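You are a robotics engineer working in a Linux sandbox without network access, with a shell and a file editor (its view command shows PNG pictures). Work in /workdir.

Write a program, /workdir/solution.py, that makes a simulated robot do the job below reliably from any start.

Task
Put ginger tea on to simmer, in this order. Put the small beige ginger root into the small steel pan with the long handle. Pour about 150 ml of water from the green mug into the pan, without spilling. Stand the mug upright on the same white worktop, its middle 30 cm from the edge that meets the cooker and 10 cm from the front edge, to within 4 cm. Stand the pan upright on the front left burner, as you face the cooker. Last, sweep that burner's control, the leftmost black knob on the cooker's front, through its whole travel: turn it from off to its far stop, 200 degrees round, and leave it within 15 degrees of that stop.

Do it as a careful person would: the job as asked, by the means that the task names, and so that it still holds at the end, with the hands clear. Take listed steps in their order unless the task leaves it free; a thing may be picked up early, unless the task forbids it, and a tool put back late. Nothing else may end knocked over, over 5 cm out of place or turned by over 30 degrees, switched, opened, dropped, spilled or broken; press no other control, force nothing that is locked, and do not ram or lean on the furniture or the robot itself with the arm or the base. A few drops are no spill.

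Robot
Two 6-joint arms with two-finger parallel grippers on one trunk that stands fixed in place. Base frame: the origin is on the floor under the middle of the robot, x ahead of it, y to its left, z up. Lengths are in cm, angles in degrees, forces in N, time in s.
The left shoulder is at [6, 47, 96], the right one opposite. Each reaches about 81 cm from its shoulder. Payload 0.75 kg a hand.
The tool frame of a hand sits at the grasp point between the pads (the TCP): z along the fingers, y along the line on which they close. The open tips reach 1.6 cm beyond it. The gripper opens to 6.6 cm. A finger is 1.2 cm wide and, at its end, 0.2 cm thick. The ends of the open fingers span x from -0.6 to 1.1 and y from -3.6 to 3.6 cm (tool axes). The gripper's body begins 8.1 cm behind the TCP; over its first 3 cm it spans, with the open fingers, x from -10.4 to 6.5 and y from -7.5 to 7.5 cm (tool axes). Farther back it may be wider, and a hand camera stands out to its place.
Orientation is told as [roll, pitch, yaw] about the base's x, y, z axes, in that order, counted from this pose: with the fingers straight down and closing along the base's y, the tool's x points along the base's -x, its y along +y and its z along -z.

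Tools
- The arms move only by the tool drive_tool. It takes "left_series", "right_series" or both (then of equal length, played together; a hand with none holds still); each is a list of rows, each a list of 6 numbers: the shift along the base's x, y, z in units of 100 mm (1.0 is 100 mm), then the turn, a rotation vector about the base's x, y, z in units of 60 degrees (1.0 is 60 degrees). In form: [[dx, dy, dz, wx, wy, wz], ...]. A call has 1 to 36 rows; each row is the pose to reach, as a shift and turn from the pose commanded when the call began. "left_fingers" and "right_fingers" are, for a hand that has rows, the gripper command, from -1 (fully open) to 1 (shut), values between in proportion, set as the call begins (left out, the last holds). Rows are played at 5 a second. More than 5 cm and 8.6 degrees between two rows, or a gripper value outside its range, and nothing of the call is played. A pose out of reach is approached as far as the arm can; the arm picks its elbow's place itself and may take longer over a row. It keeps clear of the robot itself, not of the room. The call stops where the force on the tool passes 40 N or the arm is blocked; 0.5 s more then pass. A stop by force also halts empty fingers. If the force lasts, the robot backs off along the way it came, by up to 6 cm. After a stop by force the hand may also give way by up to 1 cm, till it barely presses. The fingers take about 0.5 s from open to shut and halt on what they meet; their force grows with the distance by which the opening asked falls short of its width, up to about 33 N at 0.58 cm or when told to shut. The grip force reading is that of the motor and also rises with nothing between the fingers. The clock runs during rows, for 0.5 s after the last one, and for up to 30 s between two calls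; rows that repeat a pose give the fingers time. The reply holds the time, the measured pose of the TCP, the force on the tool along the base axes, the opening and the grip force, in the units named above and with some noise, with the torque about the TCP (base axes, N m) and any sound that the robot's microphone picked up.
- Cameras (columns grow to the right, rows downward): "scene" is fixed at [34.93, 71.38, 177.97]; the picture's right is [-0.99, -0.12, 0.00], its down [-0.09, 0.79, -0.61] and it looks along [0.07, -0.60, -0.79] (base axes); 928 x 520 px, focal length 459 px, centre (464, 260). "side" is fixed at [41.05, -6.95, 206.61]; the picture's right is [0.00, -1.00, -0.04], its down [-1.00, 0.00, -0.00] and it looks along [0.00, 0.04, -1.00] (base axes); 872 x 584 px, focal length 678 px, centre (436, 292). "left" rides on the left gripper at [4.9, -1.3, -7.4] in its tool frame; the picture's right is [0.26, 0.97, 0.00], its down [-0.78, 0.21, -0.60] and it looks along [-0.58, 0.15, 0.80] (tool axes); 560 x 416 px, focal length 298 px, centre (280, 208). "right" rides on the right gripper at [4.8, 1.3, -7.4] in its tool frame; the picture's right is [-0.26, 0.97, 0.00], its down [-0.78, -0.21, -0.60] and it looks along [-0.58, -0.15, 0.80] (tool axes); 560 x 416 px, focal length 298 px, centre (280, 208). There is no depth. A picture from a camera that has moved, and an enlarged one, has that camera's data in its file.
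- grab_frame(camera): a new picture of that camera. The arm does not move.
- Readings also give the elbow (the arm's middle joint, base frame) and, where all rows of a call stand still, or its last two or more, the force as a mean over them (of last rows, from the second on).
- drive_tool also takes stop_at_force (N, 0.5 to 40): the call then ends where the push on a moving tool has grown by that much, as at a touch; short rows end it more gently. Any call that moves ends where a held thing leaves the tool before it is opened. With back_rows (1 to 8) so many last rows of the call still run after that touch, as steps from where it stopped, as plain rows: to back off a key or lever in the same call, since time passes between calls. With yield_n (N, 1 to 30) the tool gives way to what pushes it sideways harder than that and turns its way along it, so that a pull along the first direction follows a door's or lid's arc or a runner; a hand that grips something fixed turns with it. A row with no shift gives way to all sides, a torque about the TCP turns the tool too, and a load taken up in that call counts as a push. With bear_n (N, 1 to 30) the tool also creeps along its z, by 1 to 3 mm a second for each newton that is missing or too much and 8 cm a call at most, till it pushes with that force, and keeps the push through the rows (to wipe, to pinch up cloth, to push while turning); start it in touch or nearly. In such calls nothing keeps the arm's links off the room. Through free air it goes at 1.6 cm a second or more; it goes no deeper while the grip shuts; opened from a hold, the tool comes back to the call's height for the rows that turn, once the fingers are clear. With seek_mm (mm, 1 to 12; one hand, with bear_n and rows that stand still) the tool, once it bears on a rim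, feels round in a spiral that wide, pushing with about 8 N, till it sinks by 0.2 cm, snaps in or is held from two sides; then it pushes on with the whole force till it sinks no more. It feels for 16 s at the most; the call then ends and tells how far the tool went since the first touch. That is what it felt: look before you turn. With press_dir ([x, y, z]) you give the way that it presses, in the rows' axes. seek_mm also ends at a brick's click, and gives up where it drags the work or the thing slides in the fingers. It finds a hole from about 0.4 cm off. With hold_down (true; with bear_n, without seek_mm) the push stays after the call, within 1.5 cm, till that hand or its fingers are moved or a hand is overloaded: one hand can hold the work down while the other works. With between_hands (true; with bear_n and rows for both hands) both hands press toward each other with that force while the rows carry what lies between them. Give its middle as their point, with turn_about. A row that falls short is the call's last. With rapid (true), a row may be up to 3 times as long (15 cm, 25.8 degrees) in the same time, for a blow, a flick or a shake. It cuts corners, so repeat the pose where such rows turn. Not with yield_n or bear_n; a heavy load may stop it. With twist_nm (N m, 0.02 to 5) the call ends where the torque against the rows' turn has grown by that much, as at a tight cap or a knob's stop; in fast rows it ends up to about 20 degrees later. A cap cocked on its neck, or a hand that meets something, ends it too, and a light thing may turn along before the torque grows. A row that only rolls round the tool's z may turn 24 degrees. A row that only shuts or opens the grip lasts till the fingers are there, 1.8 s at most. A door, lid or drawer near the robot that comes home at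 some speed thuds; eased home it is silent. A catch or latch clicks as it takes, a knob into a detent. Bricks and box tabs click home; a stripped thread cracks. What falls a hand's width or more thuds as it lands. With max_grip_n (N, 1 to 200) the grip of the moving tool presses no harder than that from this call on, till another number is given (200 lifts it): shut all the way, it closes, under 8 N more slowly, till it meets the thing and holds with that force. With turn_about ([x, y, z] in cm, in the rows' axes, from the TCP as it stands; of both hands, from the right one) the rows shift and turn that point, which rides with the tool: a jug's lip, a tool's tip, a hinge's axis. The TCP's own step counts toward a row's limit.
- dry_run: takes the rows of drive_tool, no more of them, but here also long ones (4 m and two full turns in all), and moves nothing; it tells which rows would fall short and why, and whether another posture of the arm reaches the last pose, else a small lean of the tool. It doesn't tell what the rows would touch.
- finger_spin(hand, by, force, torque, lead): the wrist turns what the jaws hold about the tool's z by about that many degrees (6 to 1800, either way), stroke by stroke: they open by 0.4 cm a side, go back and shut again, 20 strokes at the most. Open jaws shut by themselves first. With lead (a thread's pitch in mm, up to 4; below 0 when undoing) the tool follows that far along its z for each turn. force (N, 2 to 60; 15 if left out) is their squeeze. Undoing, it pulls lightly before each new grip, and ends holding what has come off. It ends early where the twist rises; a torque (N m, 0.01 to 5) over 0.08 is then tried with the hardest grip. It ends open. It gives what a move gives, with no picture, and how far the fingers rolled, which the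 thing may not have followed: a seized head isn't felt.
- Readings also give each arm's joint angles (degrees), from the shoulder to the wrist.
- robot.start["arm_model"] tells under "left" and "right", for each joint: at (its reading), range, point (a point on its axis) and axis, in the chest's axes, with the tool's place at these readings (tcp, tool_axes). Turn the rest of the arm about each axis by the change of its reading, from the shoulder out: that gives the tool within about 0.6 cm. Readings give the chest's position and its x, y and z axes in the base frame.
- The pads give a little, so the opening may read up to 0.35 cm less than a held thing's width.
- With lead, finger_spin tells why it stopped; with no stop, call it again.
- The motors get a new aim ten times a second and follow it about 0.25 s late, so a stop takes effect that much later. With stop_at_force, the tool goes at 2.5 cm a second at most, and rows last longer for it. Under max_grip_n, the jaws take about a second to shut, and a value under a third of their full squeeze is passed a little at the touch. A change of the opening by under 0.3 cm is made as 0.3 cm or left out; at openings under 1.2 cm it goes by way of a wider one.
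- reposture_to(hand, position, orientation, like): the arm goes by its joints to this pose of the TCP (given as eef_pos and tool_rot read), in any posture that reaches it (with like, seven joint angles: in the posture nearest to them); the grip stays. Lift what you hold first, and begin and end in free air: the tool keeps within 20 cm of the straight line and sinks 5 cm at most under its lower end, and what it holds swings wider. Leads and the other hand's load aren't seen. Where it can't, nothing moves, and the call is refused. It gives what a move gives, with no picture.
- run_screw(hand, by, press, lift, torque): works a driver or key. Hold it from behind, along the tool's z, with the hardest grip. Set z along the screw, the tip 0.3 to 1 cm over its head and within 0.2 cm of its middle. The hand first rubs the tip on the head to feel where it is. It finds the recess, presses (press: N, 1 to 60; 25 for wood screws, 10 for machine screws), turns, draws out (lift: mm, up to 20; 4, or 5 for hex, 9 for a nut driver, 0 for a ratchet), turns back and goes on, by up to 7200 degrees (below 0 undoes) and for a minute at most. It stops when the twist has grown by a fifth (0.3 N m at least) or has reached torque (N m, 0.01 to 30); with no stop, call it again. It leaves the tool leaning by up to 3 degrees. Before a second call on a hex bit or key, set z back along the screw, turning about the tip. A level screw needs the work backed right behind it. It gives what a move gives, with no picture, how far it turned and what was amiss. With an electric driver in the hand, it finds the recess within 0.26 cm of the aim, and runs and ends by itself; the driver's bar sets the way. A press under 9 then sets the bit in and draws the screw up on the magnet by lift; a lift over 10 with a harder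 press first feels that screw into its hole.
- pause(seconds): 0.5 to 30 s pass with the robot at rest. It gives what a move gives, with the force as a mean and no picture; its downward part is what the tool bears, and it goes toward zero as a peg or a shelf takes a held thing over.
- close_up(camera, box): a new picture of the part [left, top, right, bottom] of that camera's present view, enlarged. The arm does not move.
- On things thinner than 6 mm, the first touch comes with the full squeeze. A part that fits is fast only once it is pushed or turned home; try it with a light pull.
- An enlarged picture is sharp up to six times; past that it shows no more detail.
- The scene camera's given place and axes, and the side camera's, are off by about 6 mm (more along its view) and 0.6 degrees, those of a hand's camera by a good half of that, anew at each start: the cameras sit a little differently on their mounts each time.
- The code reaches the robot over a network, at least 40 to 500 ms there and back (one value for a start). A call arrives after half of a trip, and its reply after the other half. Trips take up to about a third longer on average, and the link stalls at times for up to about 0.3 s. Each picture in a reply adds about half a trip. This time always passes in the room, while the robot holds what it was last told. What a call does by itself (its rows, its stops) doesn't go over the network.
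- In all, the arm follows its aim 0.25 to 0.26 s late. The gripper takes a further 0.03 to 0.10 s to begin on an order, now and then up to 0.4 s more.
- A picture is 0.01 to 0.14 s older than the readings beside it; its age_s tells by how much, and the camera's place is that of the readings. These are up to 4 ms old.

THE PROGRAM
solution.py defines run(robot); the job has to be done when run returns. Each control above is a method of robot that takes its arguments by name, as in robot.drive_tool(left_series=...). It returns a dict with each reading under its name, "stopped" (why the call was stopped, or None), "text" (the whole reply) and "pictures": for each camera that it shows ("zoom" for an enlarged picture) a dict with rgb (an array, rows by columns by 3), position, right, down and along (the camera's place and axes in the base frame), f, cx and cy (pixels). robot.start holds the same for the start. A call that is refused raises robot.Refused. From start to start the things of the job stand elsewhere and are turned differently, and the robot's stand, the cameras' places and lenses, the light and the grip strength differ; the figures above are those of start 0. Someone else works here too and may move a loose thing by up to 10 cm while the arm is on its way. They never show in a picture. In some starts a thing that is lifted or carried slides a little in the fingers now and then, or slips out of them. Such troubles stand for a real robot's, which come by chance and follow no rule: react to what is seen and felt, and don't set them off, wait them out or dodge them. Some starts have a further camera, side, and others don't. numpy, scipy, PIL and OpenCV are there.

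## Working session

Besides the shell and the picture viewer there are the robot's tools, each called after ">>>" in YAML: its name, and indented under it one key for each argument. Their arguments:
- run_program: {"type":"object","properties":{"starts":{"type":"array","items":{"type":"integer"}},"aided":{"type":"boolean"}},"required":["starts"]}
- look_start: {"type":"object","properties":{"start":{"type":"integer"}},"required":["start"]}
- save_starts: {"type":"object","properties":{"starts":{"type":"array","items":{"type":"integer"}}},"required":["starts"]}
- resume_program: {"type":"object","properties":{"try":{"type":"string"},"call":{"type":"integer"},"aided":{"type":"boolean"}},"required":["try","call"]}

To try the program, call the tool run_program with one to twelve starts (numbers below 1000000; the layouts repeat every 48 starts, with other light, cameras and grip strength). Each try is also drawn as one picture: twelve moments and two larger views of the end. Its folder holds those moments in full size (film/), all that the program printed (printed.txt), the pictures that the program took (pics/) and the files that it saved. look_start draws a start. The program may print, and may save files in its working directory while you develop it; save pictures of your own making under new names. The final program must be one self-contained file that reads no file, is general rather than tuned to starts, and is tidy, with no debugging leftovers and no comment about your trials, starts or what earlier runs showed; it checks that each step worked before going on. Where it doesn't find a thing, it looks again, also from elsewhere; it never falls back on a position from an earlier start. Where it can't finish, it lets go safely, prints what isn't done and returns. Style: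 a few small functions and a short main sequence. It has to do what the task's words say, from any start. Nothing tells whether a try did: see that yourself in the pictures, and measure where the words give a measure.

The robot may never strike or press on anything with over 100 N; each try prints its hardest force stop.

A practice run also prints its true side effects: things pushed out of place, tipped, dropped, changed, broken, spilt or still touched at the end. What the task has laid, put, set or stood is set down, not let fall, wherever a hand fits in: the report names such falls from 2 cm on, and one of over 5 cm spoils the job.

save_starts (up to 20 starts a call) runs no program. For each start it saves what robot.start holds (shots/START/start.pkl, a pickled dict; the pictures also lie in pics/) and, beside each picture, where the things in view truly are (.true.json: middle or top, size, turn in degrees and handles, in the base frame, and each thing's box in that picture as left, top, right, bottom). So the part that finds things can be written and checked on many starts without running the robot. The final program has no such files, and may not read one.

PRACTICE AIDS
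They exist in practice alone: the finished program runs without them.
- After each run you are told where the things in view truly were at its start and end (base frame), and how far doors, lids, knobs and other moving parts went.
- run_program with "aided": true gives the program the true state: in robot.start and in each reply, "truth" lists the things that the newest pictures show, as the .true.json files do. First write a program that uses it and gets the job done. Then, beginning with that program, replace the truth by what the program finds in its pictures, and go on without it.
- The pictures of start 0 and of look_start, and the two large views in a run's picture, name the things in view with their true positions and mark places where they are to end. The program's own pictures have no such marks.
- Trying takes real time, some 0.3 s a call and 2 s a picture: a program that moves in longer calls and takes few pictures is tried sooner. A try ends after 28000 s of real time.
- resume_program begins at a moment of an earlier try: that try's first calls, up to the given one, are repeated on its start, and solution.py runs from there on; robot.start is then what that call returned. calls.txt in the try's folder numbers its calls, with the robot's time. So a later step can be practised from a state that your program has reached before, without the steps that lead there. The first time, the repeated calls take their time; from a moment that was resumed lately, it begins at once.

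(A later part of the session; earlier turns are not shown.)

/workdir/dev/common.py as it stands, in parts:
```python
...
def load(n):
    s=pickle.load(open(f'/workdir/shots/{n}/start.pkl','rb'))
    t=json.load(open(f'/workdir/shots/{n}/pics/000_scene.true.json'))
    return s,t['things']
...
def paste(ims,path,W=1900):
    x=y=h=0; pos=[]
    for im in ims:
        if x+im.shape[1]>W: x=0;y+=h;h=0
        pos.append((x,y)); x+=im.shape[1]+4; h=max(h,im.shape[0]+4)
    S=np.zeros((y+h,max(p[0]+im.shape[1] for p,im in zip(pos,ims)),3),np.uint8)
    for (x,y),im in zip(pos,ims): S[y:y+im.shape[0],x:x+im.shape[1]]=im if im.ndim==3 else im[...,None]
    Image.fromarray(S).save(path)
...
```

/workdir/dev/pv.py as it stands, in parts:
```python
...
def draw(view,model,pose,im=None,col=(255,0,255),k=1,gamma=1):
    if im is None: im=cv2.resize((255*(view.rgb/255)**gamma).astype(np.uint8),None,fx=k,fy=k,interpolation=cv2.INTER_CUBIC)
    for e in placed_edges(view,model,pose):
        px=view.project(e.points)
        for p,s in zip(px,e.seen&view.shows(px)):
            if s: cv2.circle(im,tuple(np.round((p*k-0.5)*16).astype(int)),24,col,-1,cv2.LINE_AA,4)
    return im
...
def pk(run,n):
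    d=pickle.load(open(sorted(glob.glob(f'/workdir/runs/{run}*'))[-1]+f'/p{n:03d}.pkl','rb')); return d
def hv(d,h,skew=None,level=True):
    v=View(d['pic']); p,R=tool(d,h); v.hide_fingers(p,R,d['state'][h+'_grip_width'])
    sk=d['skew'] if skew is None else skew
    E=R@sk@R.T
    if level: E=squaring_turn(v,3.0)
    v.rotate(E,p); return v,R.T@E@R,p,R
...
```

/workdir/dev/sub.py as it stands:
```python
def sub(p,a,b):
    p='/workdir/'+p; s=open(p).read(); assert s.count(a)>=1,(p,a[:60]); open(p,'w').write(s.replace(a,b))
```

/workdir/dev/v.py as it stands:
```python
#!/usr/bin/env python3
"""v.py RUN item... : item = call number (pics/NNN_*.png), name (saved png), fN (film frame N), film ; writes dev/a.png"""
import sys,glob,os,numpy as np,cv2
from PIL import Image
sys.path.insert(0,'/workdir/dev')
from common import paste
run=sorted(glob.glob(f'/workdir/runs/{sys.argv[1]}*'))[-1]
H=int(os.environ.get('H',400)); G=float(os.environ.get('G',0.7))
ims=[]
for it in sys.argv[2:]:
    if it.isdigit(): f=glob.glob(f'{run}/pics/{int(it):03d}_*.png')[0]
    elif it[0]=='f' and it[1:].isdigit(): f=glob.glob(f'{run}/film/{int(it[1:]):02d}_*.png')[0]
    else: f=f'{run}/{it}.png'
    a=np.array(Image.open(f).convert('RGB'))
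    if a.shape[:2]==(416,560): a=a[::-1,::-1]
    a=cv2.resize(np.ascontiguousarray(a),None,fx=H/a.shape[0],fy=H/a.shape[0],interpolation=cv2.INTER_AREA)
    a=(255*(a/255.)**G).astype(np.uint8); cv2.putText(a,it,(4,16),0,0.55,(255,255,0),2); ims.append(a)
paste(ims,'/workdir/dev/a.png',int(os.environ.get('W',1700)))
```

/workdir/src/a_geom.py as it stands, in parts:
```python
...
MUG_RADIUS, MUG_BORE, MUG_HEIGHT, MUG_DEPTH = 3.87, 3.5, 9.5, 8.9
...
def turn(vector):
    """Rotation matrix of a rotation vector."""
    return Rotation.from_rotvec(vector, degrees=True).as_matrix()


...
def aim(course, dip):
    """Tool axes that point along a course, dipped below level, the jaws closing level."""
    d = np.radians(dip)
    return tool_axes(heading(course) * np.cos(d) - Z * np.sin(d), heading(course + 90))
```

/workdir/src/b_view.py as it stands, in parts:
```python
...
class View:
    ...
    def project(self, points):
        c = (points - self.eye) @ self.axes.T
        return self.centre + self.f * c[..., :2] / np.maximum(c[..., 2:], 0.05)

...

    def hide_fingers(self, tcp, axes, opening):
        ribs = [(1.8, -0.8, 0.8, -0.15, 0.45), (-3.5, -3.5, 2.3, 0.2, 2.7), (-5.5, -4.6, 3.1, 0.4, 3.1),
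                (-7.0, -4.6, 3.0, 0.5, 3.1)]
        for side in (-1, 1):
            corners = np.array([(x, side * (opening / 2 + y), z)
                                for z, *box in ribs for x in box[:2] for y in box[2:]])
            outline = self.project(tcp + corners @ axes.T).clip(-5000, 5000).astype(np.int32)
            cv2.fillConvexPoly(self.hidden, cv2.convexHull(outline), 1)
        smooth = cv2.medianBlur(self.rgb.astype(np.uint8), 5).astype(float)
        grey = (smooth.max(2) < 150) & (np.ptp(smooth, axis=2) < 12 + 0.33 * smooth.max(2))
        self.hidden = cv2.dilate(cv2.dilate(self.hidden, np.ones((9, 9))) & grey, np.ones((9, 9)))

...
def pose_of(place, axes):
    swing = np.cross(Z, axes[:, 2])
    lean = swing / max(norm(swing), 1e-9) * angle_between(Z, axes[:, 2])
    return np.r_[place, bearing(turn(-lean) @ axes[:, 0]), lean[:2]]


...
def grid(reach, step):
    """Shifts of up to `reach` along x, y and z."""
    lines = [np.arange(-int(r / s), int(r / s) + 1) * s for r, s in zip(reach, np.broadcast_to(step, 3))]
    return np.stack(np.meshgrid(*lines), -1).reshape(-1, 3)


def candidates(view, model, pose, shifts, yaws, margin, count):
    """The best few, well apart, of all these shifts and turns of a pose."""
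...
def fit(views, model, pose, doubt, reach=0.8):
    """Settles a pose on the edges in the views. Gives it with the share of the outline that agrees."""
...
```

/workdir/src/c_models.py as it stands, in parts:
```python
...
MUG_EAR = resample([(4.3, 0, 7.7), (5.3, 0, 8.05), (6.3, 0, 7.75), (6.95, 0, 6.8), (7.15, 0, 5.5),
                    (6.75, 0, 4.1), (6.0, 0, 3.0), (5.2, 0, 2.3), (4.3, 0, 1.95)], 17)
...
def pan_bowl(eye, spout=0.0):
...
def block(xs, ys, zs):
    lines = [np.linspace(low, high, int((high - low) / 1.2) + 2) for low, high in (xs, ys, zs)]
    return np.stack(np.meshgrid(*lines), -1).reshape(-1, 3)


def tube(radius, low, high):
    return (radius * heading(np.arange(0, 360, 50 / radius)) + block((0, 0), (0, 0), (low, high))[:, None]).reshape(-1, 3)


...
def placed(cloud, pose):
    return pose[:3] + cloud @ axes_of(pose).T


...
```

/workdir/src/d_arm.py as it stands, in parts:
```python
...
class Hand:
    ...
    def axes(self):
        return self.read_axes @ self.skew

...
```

>>> run_program:
  starts: [5]
  aided: true

```text
start 5: the program ran to its end; ended at 366 s after 212 calls; force stops 0; side effects: spilled 11 ml or g; something was spilt; picture: runs/018_start5/film.png
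truly, at the start (base frame, cm): ginger root middle [33.6, 6.4, 92.4], turned -105.0 degrees; milk pan middle [51.9, 11.9, 96.3], turned -125.0 degrees; mug middle [38.4, 22.9, 96.1], turned 150.0 degrees; left worktop top [44.0, 33.0, 91.4], turned -90.0 degrees; front left ring top [46.5, -16.5, 94.6], turned -90.0 degrees; front left knob middle [26.8, -12.9, 85.3], turned to 0.0 degrees (shut 0.0, open 200.0); burner cap middle [46.5, -57.5, 92.7], turned -90.0 degrees; back right knob middle [26.8, -50.0, 85.3], turned to 0.0 degrees (shut 0.0, open 200.0); front right knob middle [26.8, -61.1, 85.3], turned to 0.0 degrees (shut 0.0, open 200.0); right hob grate middle [58.2, -54.6, 92.7], turned -90.0 degrees; back left knob middle [26.8, -24.0, 85.3], turned to 0.0 degrees (shut 0.0, open 200.0); pink gerbera middle [71.2, 8.6, 115.6], turned -90.0 degrees; burner cap middle [46.5, -16.5, 92.7], turned -90.0 degrees; pink gerbera middle [71.4, 13.8, 115.3], turned -90.0 degrees; apple middle [65.5, 25.2, 97.5], turned -104.0 degrees; left hob grate middle [58.2, -19.4, 92.7], turned -90.0 degrees
truly, at the end (base frame, cm): ginger root middle [33.6, 6.4, 92.4], turned -105.0 degrees; milk pan middle [51.9, 11.9, 96.3], turned -125.0 degrees; mug middle [39.7, 22.7, 96.1], turned 148.0 degrees; left worktop top [44.0, 33.0, 91.4], turned -90.0 degrees; front left ring top [46.5, -16.5, 94.6], turned -90.0 degrees; front left knob middle [26.8, -12.9, 85.3], turned to 0.0 degrees (shut 0.0, open 200.0); burner cap middle [46.5, -57.5, 92.7], turned -90.0 degrees; apple middle [65.5, 25.2, 97.5], turned -102.0 degrees; back right knob middle [26.8, -50.0, 85.3], turned to 0.0 degrees (shut 0.0, open 200.0); front right knob middle [26.8, -61.1, 85.3], turned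 to 0.0 degrees (shut 0.0, open 200.0); orange middle [68.2, 32.5, 98.0], turned -50.0 degrees; orange middle [64.9, 39.9, 98.0], turned -55.0 degrees; right hob grate middle [58.2, -54.6, 92.7], turned -90.0 degrees; orange middle [72.4, 22.9, 97.6], turned -93.0 degrees; utensil drawer middle [52.4, 33.4, 77.4], slid to 0.0 (shut 0.0, open 40.0); back left knob middle [26.8, -24.0, 85.3], turned to 0.0 degrees (shut 0.0, open 200.0)
truly, parts that move: front left knob turns from 0 (shut) to 200 (open) degrees: 0 at the start, 0 to 0 on the way, 0 at the end; back right knob turns from 0 (shut) to 200 (open) degrees: 0 at the start, 0 to 0 on the way, 0 at the end; front right knob turns from 0 (shut) to 200 (open) degrees: 0 at the start, 0 to 0 on the way, 0 at the end; back left knob turns from 0 (shut) to 200 (open) degrees: 0 at the start, 0 to 0 on the way, 0 at the end; utensil drawer slides from 0 (shut) to 400 (open) mm: 0 at the start, 0 to 0 on the way, 0 at the end
-3.  2. -4.] w 0.85 30.8 q [ 36. -16.   0. 135.  -2.  15.   1.] stopped in row 10 (left hand): the force on the tool changed by as much as was asked; the commanded pose now lies on the row's line, as far along as the tool got
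[ 0.31 -0.2   0.34] ('true', 2, 91.3)
inspect ('mug', array([ 40.76,  21.57,  92.17, 147.4 ,   0.  ,   0.  ]), np.float64(0.3861558816448643)) [-0.45  0.13 -1.56]
water [ 40.72  21.59  92.31 147.5    0.     0.  ] 0.35 depth 6.68 0.26 ml 86
near [ 40.5   22.12  91.91 147.5    0.     0.  ] 0.62
near [ 40.61  22.07  91.92 147.5    0.     0.  ] 0.65
held 0.81 lean [ 0.4  -1.39] slid [-0.17 -0.26  0.46] [ 1.71 -1.22  3.7 ] skew [-0.45  0.13 -1.56] ('true', 1, 94.4)
held 0.85 lean [-48.87  25.99] slid [ 0.11  0.13 -0.11] [-0.79 -0.58  0.31] skew [-0.11  0.51 -0.68] ('true', 56, 100.1)
pan [ 56.8   17.39  91.6  236.24   0.     0.  ] 0.18 [  56.48   17.81   91.4  -125.      0.      0.  ]
held 0.84 lean [-49.53  28.62] slid [-0.01 -0.03  0.01] [ 0.32 -0.07  0.7 ] skew [-0.08  0.82 -0.77] ('true', 58, 98.0)
pan [ 56.88  17.21  91.42 236.47   0.     0.  ] 0.17 [  56.48   17.81   91.4  -125.      0.      0.  ]
edge [ 1.47 -5.67  7.89] planned [ 0.28 -4.76  8.75]
held 0.83 lean [-62.11  35.03] slid [0.03 0.05 0.1 ] [-0.52  0.21 -1.1 ] skew [-0.12  1.21 -0.96] ('true', 71, 98.5)
held 0.8 lean [-61.77  35.38] slid [-0.02  0.02  0.04] [-0.19  0.16 -0.31] skew [-0.22  1.4  -0.95] ('true', 71, 98.0)
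aimed 57.04872029529356 71.13144490050587 edge [ 1.1  -5.42  7.19]
held 0.75 lean [1.89 2.14] slid [ 0.03  0.1  -0.15] [-0.68  1.13  0.74] skew [-0.22  1.4  -0.95] ('true', 2, 102.2)
over t 347.5 l [ 36.61  24.67 100.02] [ -3.6 -46.3 -31.7] F [-1. -0.  5.] w 0.85 31.1 q [ 36. -18.   0. 133.   2.  19.   1.] 
STOP stopped in row 9 (left hand): the force on the tool changed by as much as was asked; the commanded pose now lies on the row's line, as far along as the tool got
down t 350.2 l [36.74 24.72 97.94] [ -3.1 -46.9 -32.4] F [-1.  1. -3.] w 0.85 31.0 q [ 36. -16.   0. 136.   4.  13.  -2.] stopped in row 9 (left hand): the force on the tool changed by as much as was asked; the commanded pose now lies on the row's line, as far along as the tool got
[ 0.23 -0.24  0.29] ('true', 1, 91.3)
inspect ('mug', array([ 40.64,  21.35,  92.13, 149.26,   0.  ,   0.  ]), np.float64(0.4334884319096222)) [-0.5   0.24 -1.66]
water [ 40.61  21.35  92.28 149.39   0.     0.  ] 0.37 depth 7.5 0.26 ml 54
[np.float64(206.8542412848029), (165, 154), (125, 117), (90, 86), (60, 54)]
```

```bash
cd /workdir; grep -E "^(water|aimed|edge|pan)|true', [3-9][0-9]" runs/018_start5/printed.txt | sed 's/slid.*skew/skew/' | cut -c1-150; H=330 python3 dev/v.py 018 f3 f6 f8 f11
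```

```text
water [ 39.27  21.44  92.38 150.76   0.     0.  ] 0.42 depth 3.53 0.36 ml 207
held 0.85 lean [-30.41  16.21] skew [-0.52 -0.24 -0.98] ('true', 36, 100.0)
pan [ 55.9   18.12  92.72 234.77   0.     0.  ] 0.28 [  56.48   17.81   91.4  -125.      0.      0.  ]
held 0.84 lean [-31.11  19.35] skew [ 0.46  1.14 -0.4 ] ('true', 37, 99.4)
pan [ 55.93  17.95  92.54 234.71   0.     0.  ] 0.34 [  56.48   17.81   91.4  -125.      0.      0.  ]
edge [-0.05 -4.87 10.45] planned [ 0.09 -4.45 10.11]
held 0.85 lean [-47.98  22.51] skew [-0.08  0.32 -0.76] ('true', 54, 101.3)
held 0.84 lean [-46.82  25.77] skew [-0.22  0.08 -1.19] ('true', 54, 99.1)
aimed 36.207614414030964 52.82028609665268 edge [-0.26 -5.21  8.48]
water [ 40.64  21.59  92.28 150.92   0.     0.  ] 0.38 depth 4.9 0.38 ml 154
held 0.88 lean [-39.35  20.6 ] skew [-0.08 -0.12 -0.42] ('true', 45, 100.3)
pan [ 58.6   16.58  93.17 235.32   0.     0.  ] 0.07 [  56.48   17.81   91.4  -125.      0.      0.  ]
held 0.91 lean [-38.93  24.05] skew [0.31 1.4  0.16] ('true', 47, 99.7)
pan [ 59.5   16.    93.67 235.37   0.     0.  ] 0.1 [  56.48   17.81   91.4  -125.      0.      0.  ]
edge [ 4.54 -5.17 10.27] planned [ 0.49 -4.68  8.79]
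held 0.91 lean [-53.33  26.48] skew [-0.18 -0.01 -0.63] ('true', 60, 100.8)
held 0.91 lean [-50.57  31.36] skew [-0.03  1.47 -0.78] ('true', 60, 99.6)
aimed 45.56622561602502 59.19206626247035 edge [ 3.96 -5.16  8.97]
water [ 40.48  21.83  92.27 151.78   0.     0.  ] 0.36 depth 5.85 0.32 ml 117
held 0.84 lean [-44.05  23.75] skew [-0.13  0.91 -1.  ] ('true', 50, 100.0)
pan [ 56.19  18.04  92.41 235.66   0.     0.  ] 0.27 [  56.48   17.81   91.4  -125.      0.      0.  ]
held 0.86 lean [-44.67  24.85] skew [-0.08  0.7  -0.9 ] ('true', 52, 98.9)
pan [ 56.55  18.48  94.   236.84   0.     0.  ] 0.1 [  56.48   17.81   91.4  -125.      0.      0.  ]
edge [ 0.49 -4.39 10.59] planned [ 0.24 -4.62  8.93]
held 0.81 lean [-56.79  32.24] skew [-0.23  1.2  -1.28] ('true', 65, 101.3)
held 0.82 lean [-57.08  31.32] skew [-0.13  0.41 -0.9 ] ('true', 65, 100.7)
aimed 51.4543197944178 65.23987169197835 edge [ 0.27 -4.41  9.89]
water [ 40.72  21.59  92.31 147.5    0.     0.  ] 0.35 depth 6.68 0.26 ml 86
held 0.85 lean [-48.87  25.99] skew [-0.11  0.51 -0.68] ('true', 56, 100.1)
pan [ 56.8   17.39  91.6  236.24   0.     0.  ] 0.18 [  56.48   17.81   91.4  -125.      0.      0.  ]
held 0.84 lean [-49.53  28.62] skew [-0.08  0.82 -0.77] ('true', 58, 98.0)
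pan [ 56.88  17.21  91.42 236.47   0.     0.  ] 0.17 [  56.48   17.81   91.4  -125.      0.      0.  ]
edge [ 1.47 -5.67  7.89] planned [ 0.28 -4.76  8.75]
held 0.83 lean [-62.11  35.03] skew [-0.12  1.21 -0.96] ('true', 71, 98.5)
held 0.8 lean [-61.77  35.38] skew [-0.22  1.4  -0.95] ('true', 71, 98.0)
aimed 57.04872029529356 71.13144490050587 edge [ 1.1  -5.42  7.19]
water [ 40.61  21.35  92.28 149.39   0.     0.  ] 0.37 depth 7.5 0.26 ml 54
```

View /workdir/dev/a.png

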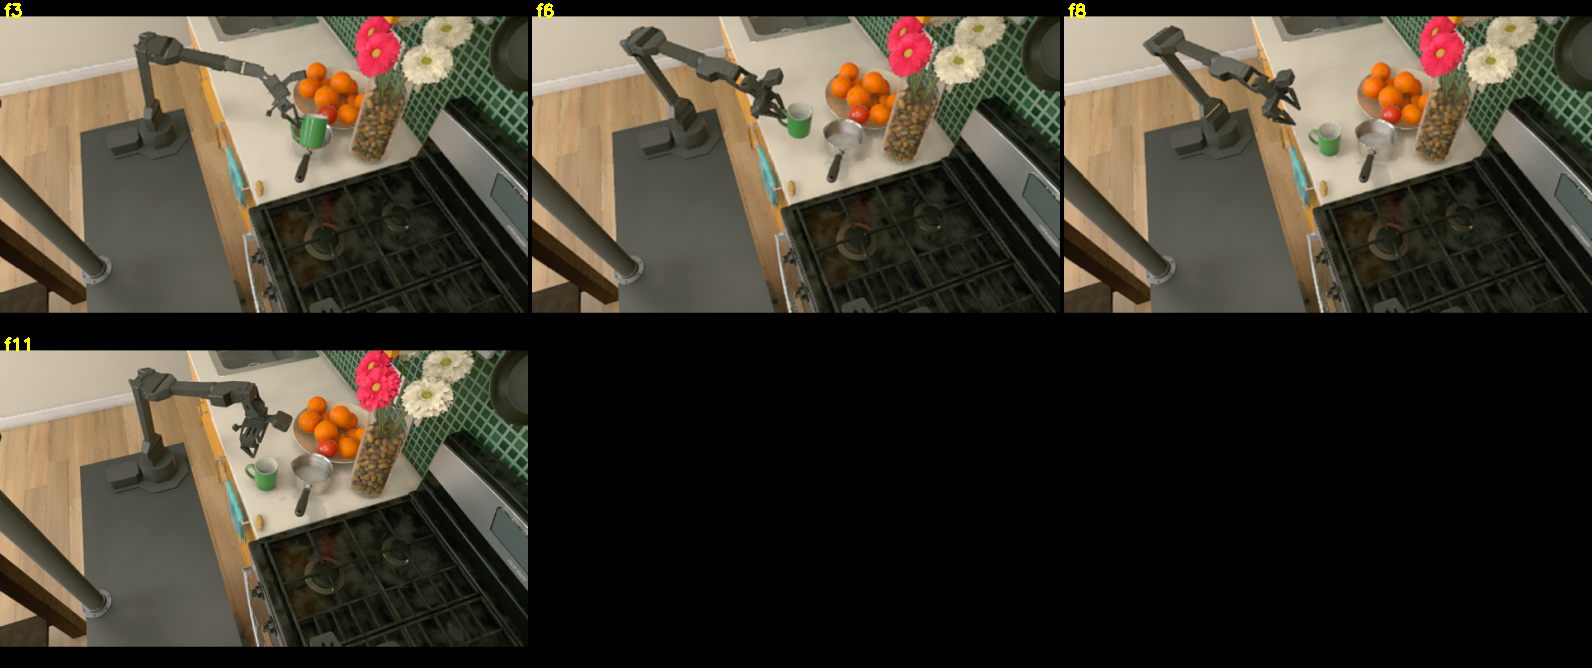

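```bash
cd /workdir; grep -n "grab_frame" runs/018_start5/calls.txt | awk '{printf "%s ", $1}' | sed 's/[0-9]*://g'; echo; cat > dev/t6.py <<'E'
from pv import *
import sys
ims=[]
for n in map(int,sys.argv[2:]):
    d=pk(sys.argv[1],n); v,sk,p,R=hv(d,'left',level=False)
    im=(255*(v.rgb/255)**.7).astype(np.uint8)[::-1,::-1].copy(); cv2.putText(im,str(n),(4,16),0,.6,(255,255,0),2); ims.append(im)
paste(ims,'/workdir/dev/a.png',1700)
E
cd dev; python3 - <<'E'
from pv import *
for f in sorted(glob.glob('/workdir/runs/018*/p*.pkl')):
    d=pickle.load(open(f,'rb'))
    if d['cam']=='left': print(f[-7:-4],np.round(d['state']['left_tool_rot']),end='; ')
E
```

```text
3 5 7 11 16 19 25 30 33 41 45 48 62 67 72 78 83 87 92 96 99 113 117 120 126 131 134 140 144 147 162 167 170 176 181 185 190 194 197 211 
011 [  0.  -4. -36.]; 016 [  2. -45. -32.]; 019 [  2. -45. -31.]; 025 [  2. -44. -31.]; 030 [-44. -32.   4.]; 033 [-45. -30.   4.]; 041 [-61. -22.  14.]; 045 [-60. -20.  11.]; 048 [ -1. -43. -26.]; 062 [ -0.  -4. -37.]; 067 [  1. -46. -31.]; 072 [  0. -45. -31.]; 078 [  1. -46. -30.]; 083 [-55. -29.  10.]; 087 [-54. -26.   9.]; 092 [-66. -18.  16.]; 096 [-65. -18.  13.]; 099 [ -1. -46. -26.]; 113 [  0.  -5. -37.]; 117 [  1. -46. -31.]; 120 [  1. -45. -30.]; 126 [  1. -45. -30.]; 131 [-59. -24.  10.]; 134 [-60. -23.  10.]; 140 [-72. -14.  14.]; 144 [-73. -15.  14.]; 147 [ -3. -42. -26.]; 162 [ -0.  -4. -37.]; 167 [  1. -46. -35.]; 170 [  1. -45. -35.]; 176 [  1. -45. -35.]; 181 [-64. -21.  11.]; 185 [-65. -19.  11.]; 190 [-76. -10.  14.]; 194 [-76. -10.  14.]; 197 [ -3. -43. -27.]; 211 [ -0.  -5. -37.]; 
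```

```bash
cd /workdir/dev; python3 t6.py 018 25 30 83 181 190 48
```

```text
(no output)
```

View /workdir/dev/a.png

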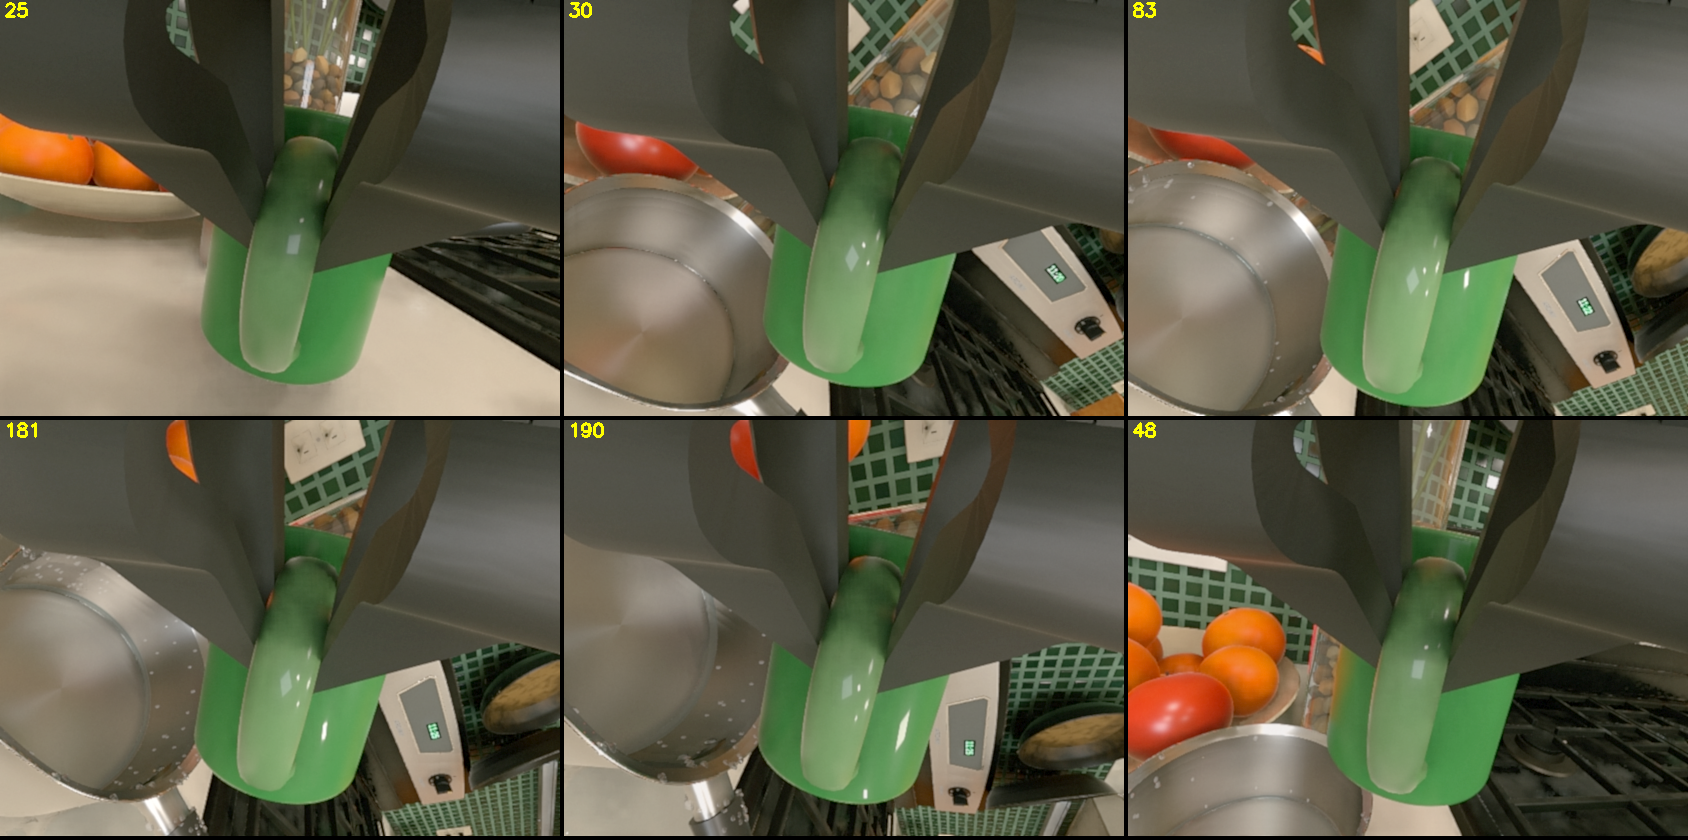

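```bash
cd /workdir; python3 - <<'E'
import sys; sys.path.insert(0,'dev')
from sub import sub
sub('src/b_view.py','''    def hide_fingers(self, tcp, axes, opening):''','''    def hide(self, points):
        outline = self.project(points).clip(-5000, 5000).astype(np.int32)
        cv2.fillConvexPoly(self.hidden, cv2.convexHull(outline), 1)

    def hide_fingers(self, tcp, axes, opening):''')
sub('src/b_view.py','''            outline = self.project(tcp + corners @ axes.T).clip(-5000, 5000).astype(np.int32)
            cv2.fillConvexPoly(self.hidden, cv2.convexHull(outline), 1)
''','''            self.hide(tcp + corners @ axes.T)
''')
E
cat > dev/t7.py <<'E'
from pv import *
import sys,time
ims=[]
def bowl(eye): return pan_bowl(eye,0.85)
for run,n in [('017',30),('017',33),('018',30),('018',83),('018',87),('018',131),('018',134),('018',181),('018',48)]:
    d=pk(run,n); v,sk,p,R=hv(d,'left',level=n!=48); A=R@sk
    hold=(np.array([-3.5,0,4.5]))
    ax=A@aim(0,45).T@turn(Z*180); mug=pose_of(p-ax@[4.5,0,5.9],ax)
    mug,s=fit([v],mug_model,mug,[1,1,1,4,6,6],0.9); mug,s=fit([v],mug_model,mug,[1,1,1,4,6,6],0.6)
    v.hide(placed(tube(MUG_RADIUS+0.3,-0.3,MUG_HEIGHT),mug)); v.hide(placed(MUG_EAR[:,None]+block((0,.6),(-1,1),(-.6,.6)),mug).reshape(-1,3))
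    pan=np.array([56.48,17.81,92.1,-125,0,0]); t=time.time()
    c=candidates(v,bowl,pan,grid((3,3,1.2),0.3),[0],0.3,8)
    fits=sorted([fit([v],bowl,q,[2,2,1,0,0,0],0.5) for q in c],key=lambda f:-f[1])
    print(run,n,round(s,2),[(np.round(f[0][:3]-pan[:3],1).tolist(),round(f[1],2)) for f in fits[:5]],round(time.time()-t,1))
    im=draw(v,bowl,fits[0][0],gamma=.7); im[v.hidden>0]//=2; im=im[::-1,::-1].copy(); cv2.putText(im,f'{run} {n}',(4,16),0,.6,(255,255,0),2); ims.append(im[100:,:330])
paste(ims,'/workdir/dev/a.png',1700)
E
cd dev; python3 t7.py
```

```text
017 30 0.76 [([-0.0, -0.3, 0.1], np.float64(0.56)), ([-0.1, -0.3, 0.1], np.float64(0.54)), ([0.5, -0.9, -0.5], np.float64(0.23)), ([0.6, 0.2, -0.9], np.float64(0.21)), ([1.7, -0.2, -1.1], np.float64(0.2))] 0.3
017 33 0.76 [([0.0, -0.3, 0.0], np.float64(0.5)), ([0.7, -0.9, -0.8], np.float64(0.38)), ([-0.6, 0.2, 0.9], np.float64(0.35)), ([-0.2, -0.5, 0.4], np.float64(0.34)), ([1.3, -0.2, -0.7], np.float64(0.17))] 0.2
018 30 0.83 [([-0.6, 0.4, 0.6], np.float64(0.43)), ([-0.5, 0.4, 0.5], np.float64(0.39)), ([-0.6, 0.4, 0.6], np.float64(0.33)), ([-1.0, 1.3, 1.3], np.float64(0.17)), ([0.4, -0.7, -0.7], np.float64(0.17))] 0.2
018 83 0.87 [([-0.5, 0.6, 1.4], np.float64(0.24)), ([1.7, 0.9, -1.0], np.float64(0.18)), ([-0.8, 2.1, 0.8], np.float64(0.16)), ([2.3, 0.1, -1.2], np.float64(0.15)), ([0.0, -0.1, -0.2], np.float64(0.13))] 0.2
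018 87 0.9 [([1.0, 0.1, -0.4], np.float64(0.28)), ([-0.4, 0.9, 0.1], np.float64(0.26)), ([1.0, -0.1, -1.4], np.float64(0.25)), ([-0.1, 0.3, 0.9], np.float64(0.22)), ([-0.7, 0.6, 0.9], np.float64(0.22))] 0.2
018 131 0.83 [([-0.3, 0.3, 0.3], np.float64(0.34)), ([-0.8, 1.0, 1.4], np.float64(0.33)), ([0.2, -0.5, -0.7], np.float64(0.23)), ([-0.2, 1.9, -0.7], np.float64(0.16)), ([-0.5, -0.9, 1.5], np.float64(0.15))] 0.2
018 134 0.85 [([0.1, -0.1, -0.2], np.float64(0.28)), ([-0.7, 0.9, 1.2], np.float64(0.22)), ([0.1, -2.3, 0.2], np.float64(0.21)), ([0.6, -0.8, -1.1], np.float64(0.19)), ([0.9, -3.0, -0.8], np.float64(0.13))] 0.1
018 181 0.85 [([-0.1, 0.4, 0.3], np.float64(0.27)), ([-0.5, 1.0, 1.1], np.float64(0.25)), ([0.4, -0.4, -0.7], np.float64(0.22)), ([0.8, -1.2, -1.2], np.float64(0.19)), ([-0.4, -1.7, 0.9], np.float64(0.17))] 0.2
018 48 0.74 [([-1.2, -0.2, 0.1], np.float64(0.47)), ([0.5, 0.1, -0.9], np.float64(0.37)), ([0.3, 0.1, -0.8], np.float64(0.37)), ([-2.1, -0.5, 0.7], np.float64(0.35)), ([-0.7, -0.3, -1.2], np.float64(0.33))] 0.2
```

View /workdir/dev/a.png

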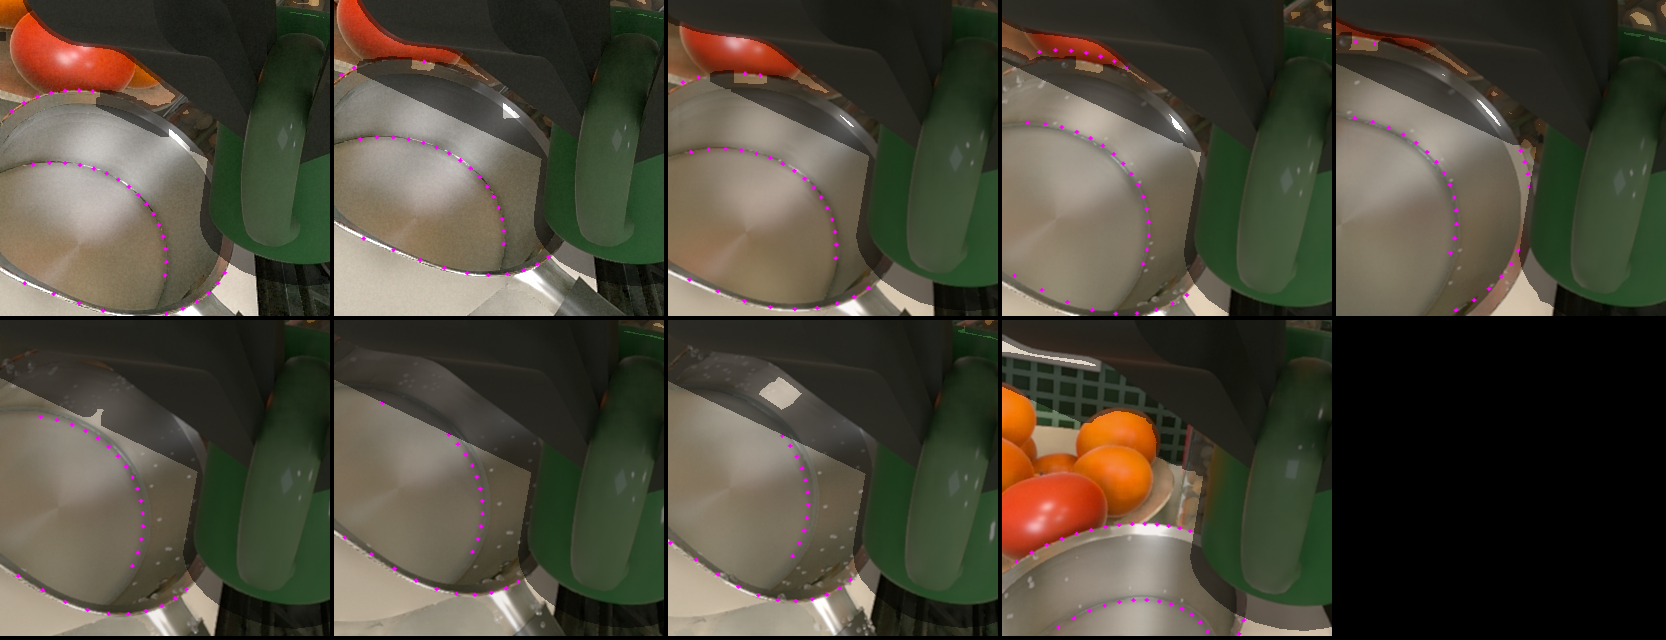

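```bash
cd /workdir; grep -l "milk pan" dev/e*.py; cat dev/e5.py | head -50; ls runs/007_start4 runs/008_start6 | head -50; cat runs/007_start4/printed.txt | cut -c1-220 | head -40
```

```text
dev/e1.py
dev/e2.py
dev/e5.py
def run(robot):
    b=Bot(robot); h='right'
    b.go('left',[28,45,118],R0)
    for i,(pitch,r) in enumerate([(15,14.8),(30,14.3),(55,10.8)]):
        m,yaw=panstate(b); R=aim(yaw+180,pitch); G=m+r*az(yaw)+(7.6+(r-16.5)*.2)*Z
        b.go(h,G+9*Z+2*az(yaw),R,grip=-1); b.go(h,G+4*Z,R,fix=1)
        b.pic(h,f'pre{i}')
        b.go(h,G,R,step=1.5,fix=1); b.show(h,'at'); b.pic(h,f'at{i}')
        b.grip(h,1); b.show(h,'gripped'); b.pic('side'); print(brief(b.truth('milk pan')))
        b.shift(h,[0,0,7],step=1,hold=5); b.show(h,'lifted'); b.pic(h,f'l{i}')
        b.zoom('scene',boxat(robot.start['pictures']['scene'],G,16),f's{i}'); print(brief(b.truth('milk pan')))
        b.upd(robot.pause(seconds=5)); print(brief(b.truth('milk pan')))
        b.shift(h,[0,0,-7],step=1,hold=2); b.grip(h,-1); b.shift(h,7*Z+2*az(yaw)); b.pic('side'); print(brief(b.truth('milk pan')))
runs/007_start4:
a.pkl
a.png
b.pkl
b.png
c.pkl
c.png
calls.txt
film
film.png
ha.pkl
ha.png
hb.pkl
hb.png
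k.pkl
k.png
k2.pkl
k2.png
pics
printed.txt
solution.py

runs/008_start6:
at0.pkl
at0.png
at1.pkl
at1.png
at2.pkl
at2.png
calls.txt
film
film.png
l0.pkl
l0.png
l1.pkl
l1.png
l2.pkl
l2.png
pics
pre0.pkl
pre0.png
pre1.pkl
pre1.png
pre2.pkl
pre2.png
printed.txt
s0.pkl
s0.png
s1.pkl
s1.png
 t 6.9 right [47.99, -24.98, 124.7] [-81.2, -77.7, 118.5] F [-8.4, -2.0, -3.8] T [0.05, 0.04, -0.4] w 0.0 22.8 q [20.9, -15.1, 0.0, 107.3, 90.7, 16.1, -103.5] stop None
 t 14.7 right [48.04, -24.94, 124.95] [88.1, -12.5, -52.8] F [-7.9, 0.1, -2.6] T [-0.09, -0.03, -0.39] w 0.0 23.2 q [21.2, -15.0, 0.0, 106.7, 89.2, 15.7, -12.2] stop None
-1 6.6 0.1
-0.5 4.99 0.1
0 3.3 0.1
0.5 1.69 0.1
0.7 0.99 0.1
1 0.0 25.8
```

```bash
cd /workdir; cat runs/008_start6/printed.txt | cut -c1-200; H=380 python3 dev/v.py 008 at1 s1 s2 pre1 l2 s0
```

```text
at t 9.4 right [48.09, -13.75, 98.66] [0.7, -75.1, 54.6] F [-4.8, -1.0, 5.7] T [-0.48, 0.24, -0.26] w 6.6 0.1 q [29.2, 14.2, 0.0, 117.2, 131.7, 34.9, -144.4] stop None
gripped t 11.7 right [48.14, -13.76, 98.66] [1.4, -75.3, 53.8] F [-6.4, 0.4, 5.9] T [-0.5, 0.39, -0.51] w 2.79 23.6 q [29.1, 14.3, 0.0, 117.2, 132.0, 35.0, -144.5] stop None
{'centre': [52.1, -8.3, 96.3], 'yaw': -123.0, 'tilt': 0, 'foot_top_z': [91.4, 101.2], 'handles': [[47.7, -15.6, 99.0]]}
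lifted t 15.2 right [48.27, -13.79, 102.73] [4.8, -72.5, 50.6] F [0.6, 0.4, -12.6] T [0.23, 0.08, 0.24] w 2.76 23.4 q [29.0, 9.1, 0.0, 113.0, 115.0, 28.0, -125.0] stop None
{'centre': [52.1, -9.0, 99.2], 'yaw': -125.0, 'tilt': 13, 'foot_top_z': [91.2, 107.2], 'handles': [[48.0, -15.5, 103.7]]}
{'centre': [52.2, -9.0, 99.4], 'yaw': -125.0, 'tilt': 14, 'foot_top_z': [91.2, 107.6], 'handles': [[48.1, -15.5, 104.1]]}
{'centre': [52.5, -8.7, 96.3], 'yaw': -125.0, 'tilt': 0, 'foot_top_z': [91.4, 101.2], 'handles': [[47.8, -15.8, 99.0]]}
at t 34.3 right [49.0, -13.9, 98.17] [0.7, -59.9, 54.4] F [2.2, 2.6, 3.4] T [0.03, 0.09, 0.0] w 6.57 0.2 q [29.7, 13.1, 0.0, 108.5, 86.9, 21.9, -99.8] stop None
gripped t 37.0 right [48.94, -13.92, 98.04] [0.4, -59.7, 54.8] F [4.5, 3.1, 3.4] T [-0.05, -0.1, 0.15] w 2.7 23.3 q [29.7, 13.1, 0.0, 108.6, 86.8, 21.8, -99.9] stop None
{'centre': [52.7, -9.0, 96.3], 'yaw': -124.0, 'tilt': 1, 'foot_top_z': [91.0, 101.6], 'handles': [[48.2, -16.3, 98.8]]}
lifted t 40.5 right [49.02, -13.9, 101.7] [2.8, -55.9, 52.8] F [-0.2, 2.2, -13.0] T [-0.27, 0.08, -0.29] w 2.67 22.5 q [29.7, 10.4, 0.0, 102.2, 57.8, 25.9, -68.7] stop None
{'centre': [52.7, -8.8, 100.0], 'yaw': -123.0, 'tilt': 2, 'foot_top_z': [94.6, 105.5], 'handles': [[48.4, -16.1, 103.0]]}
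{'centre': [52.7, -8.8, 100.4], 'yaw': -123.0, 'tilt': 1, 'foot_top_z': [95.1, 105.8], 'handles': [[48.4, -16.0, 103.3]]}
{'centre': [52.8, -9.0, 96.3], 'yaw': -124.0, 'tilt': 0, 'foot_top_z': [91.4, 101.2], 'handles': [[48.3, -16.3, 99.0]]}
at t 60.1 right [51.36, -11.55, 97.64] [0.3, -34.9, 55.7] F [-10.5, -6.8, -0.5] T [0.12, -0.17, -0.09] w 6.57 0.1 q [33.6, 24.0, 0.0, 79.3, 18.1, 45.3, -31.4] stop None
gripped t 62.7 right [51.35, -11.57, 97.57] [0.4, -34.7, 55.4] F [-7.5, -6.5, 0.7] T [0.27, -0.1, -0.08] w 2.45 24.5 q [33.7, 24.1, 0.0, 79.3, 17.7, 45.4, -30.9] stop None
{'centre': [52.6, -9.1, 96.3], 'yaw': -124.0, 'tilt': 2, 'foot_top_z': [90.8, 101.7], 'handles': [[48.0, -16.3, 98.7]]}
lifted t 66.2 right [51.35, -11.38, 101.98] [1.4, -32.3, 55.5] F [-7.9, -4.9, -11.5] T [0.03, -0.07, -0.04] w 2.45 23.6 q [33.8, 24.4, 0.0, 69.4, 15.2, 57.2, -27.1] stop None
{'centre': [52.4, -8.8, 100.6], 'yaw': -123.0, 'tilt': 1, 'foot_top_z': [95.5, 105.7], 'handles': [[48.1, -16.1, 103.4]]}
{'centre': [52.5, -8.8, 100.8], 'yaw': -123.0, 'tilt': 1, 'foot_top_z': [95.8, 105.9], 'handles': [[48.1, -16.1, 103.6]]}
{'centre': [52.7, -8.8, 96.3], 'yaw': -124.0, 'tilt': 0, 'foot_top_z': [91.4, 101.2], 'handles': [[48.2, -16.1, 99.0]]}
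```

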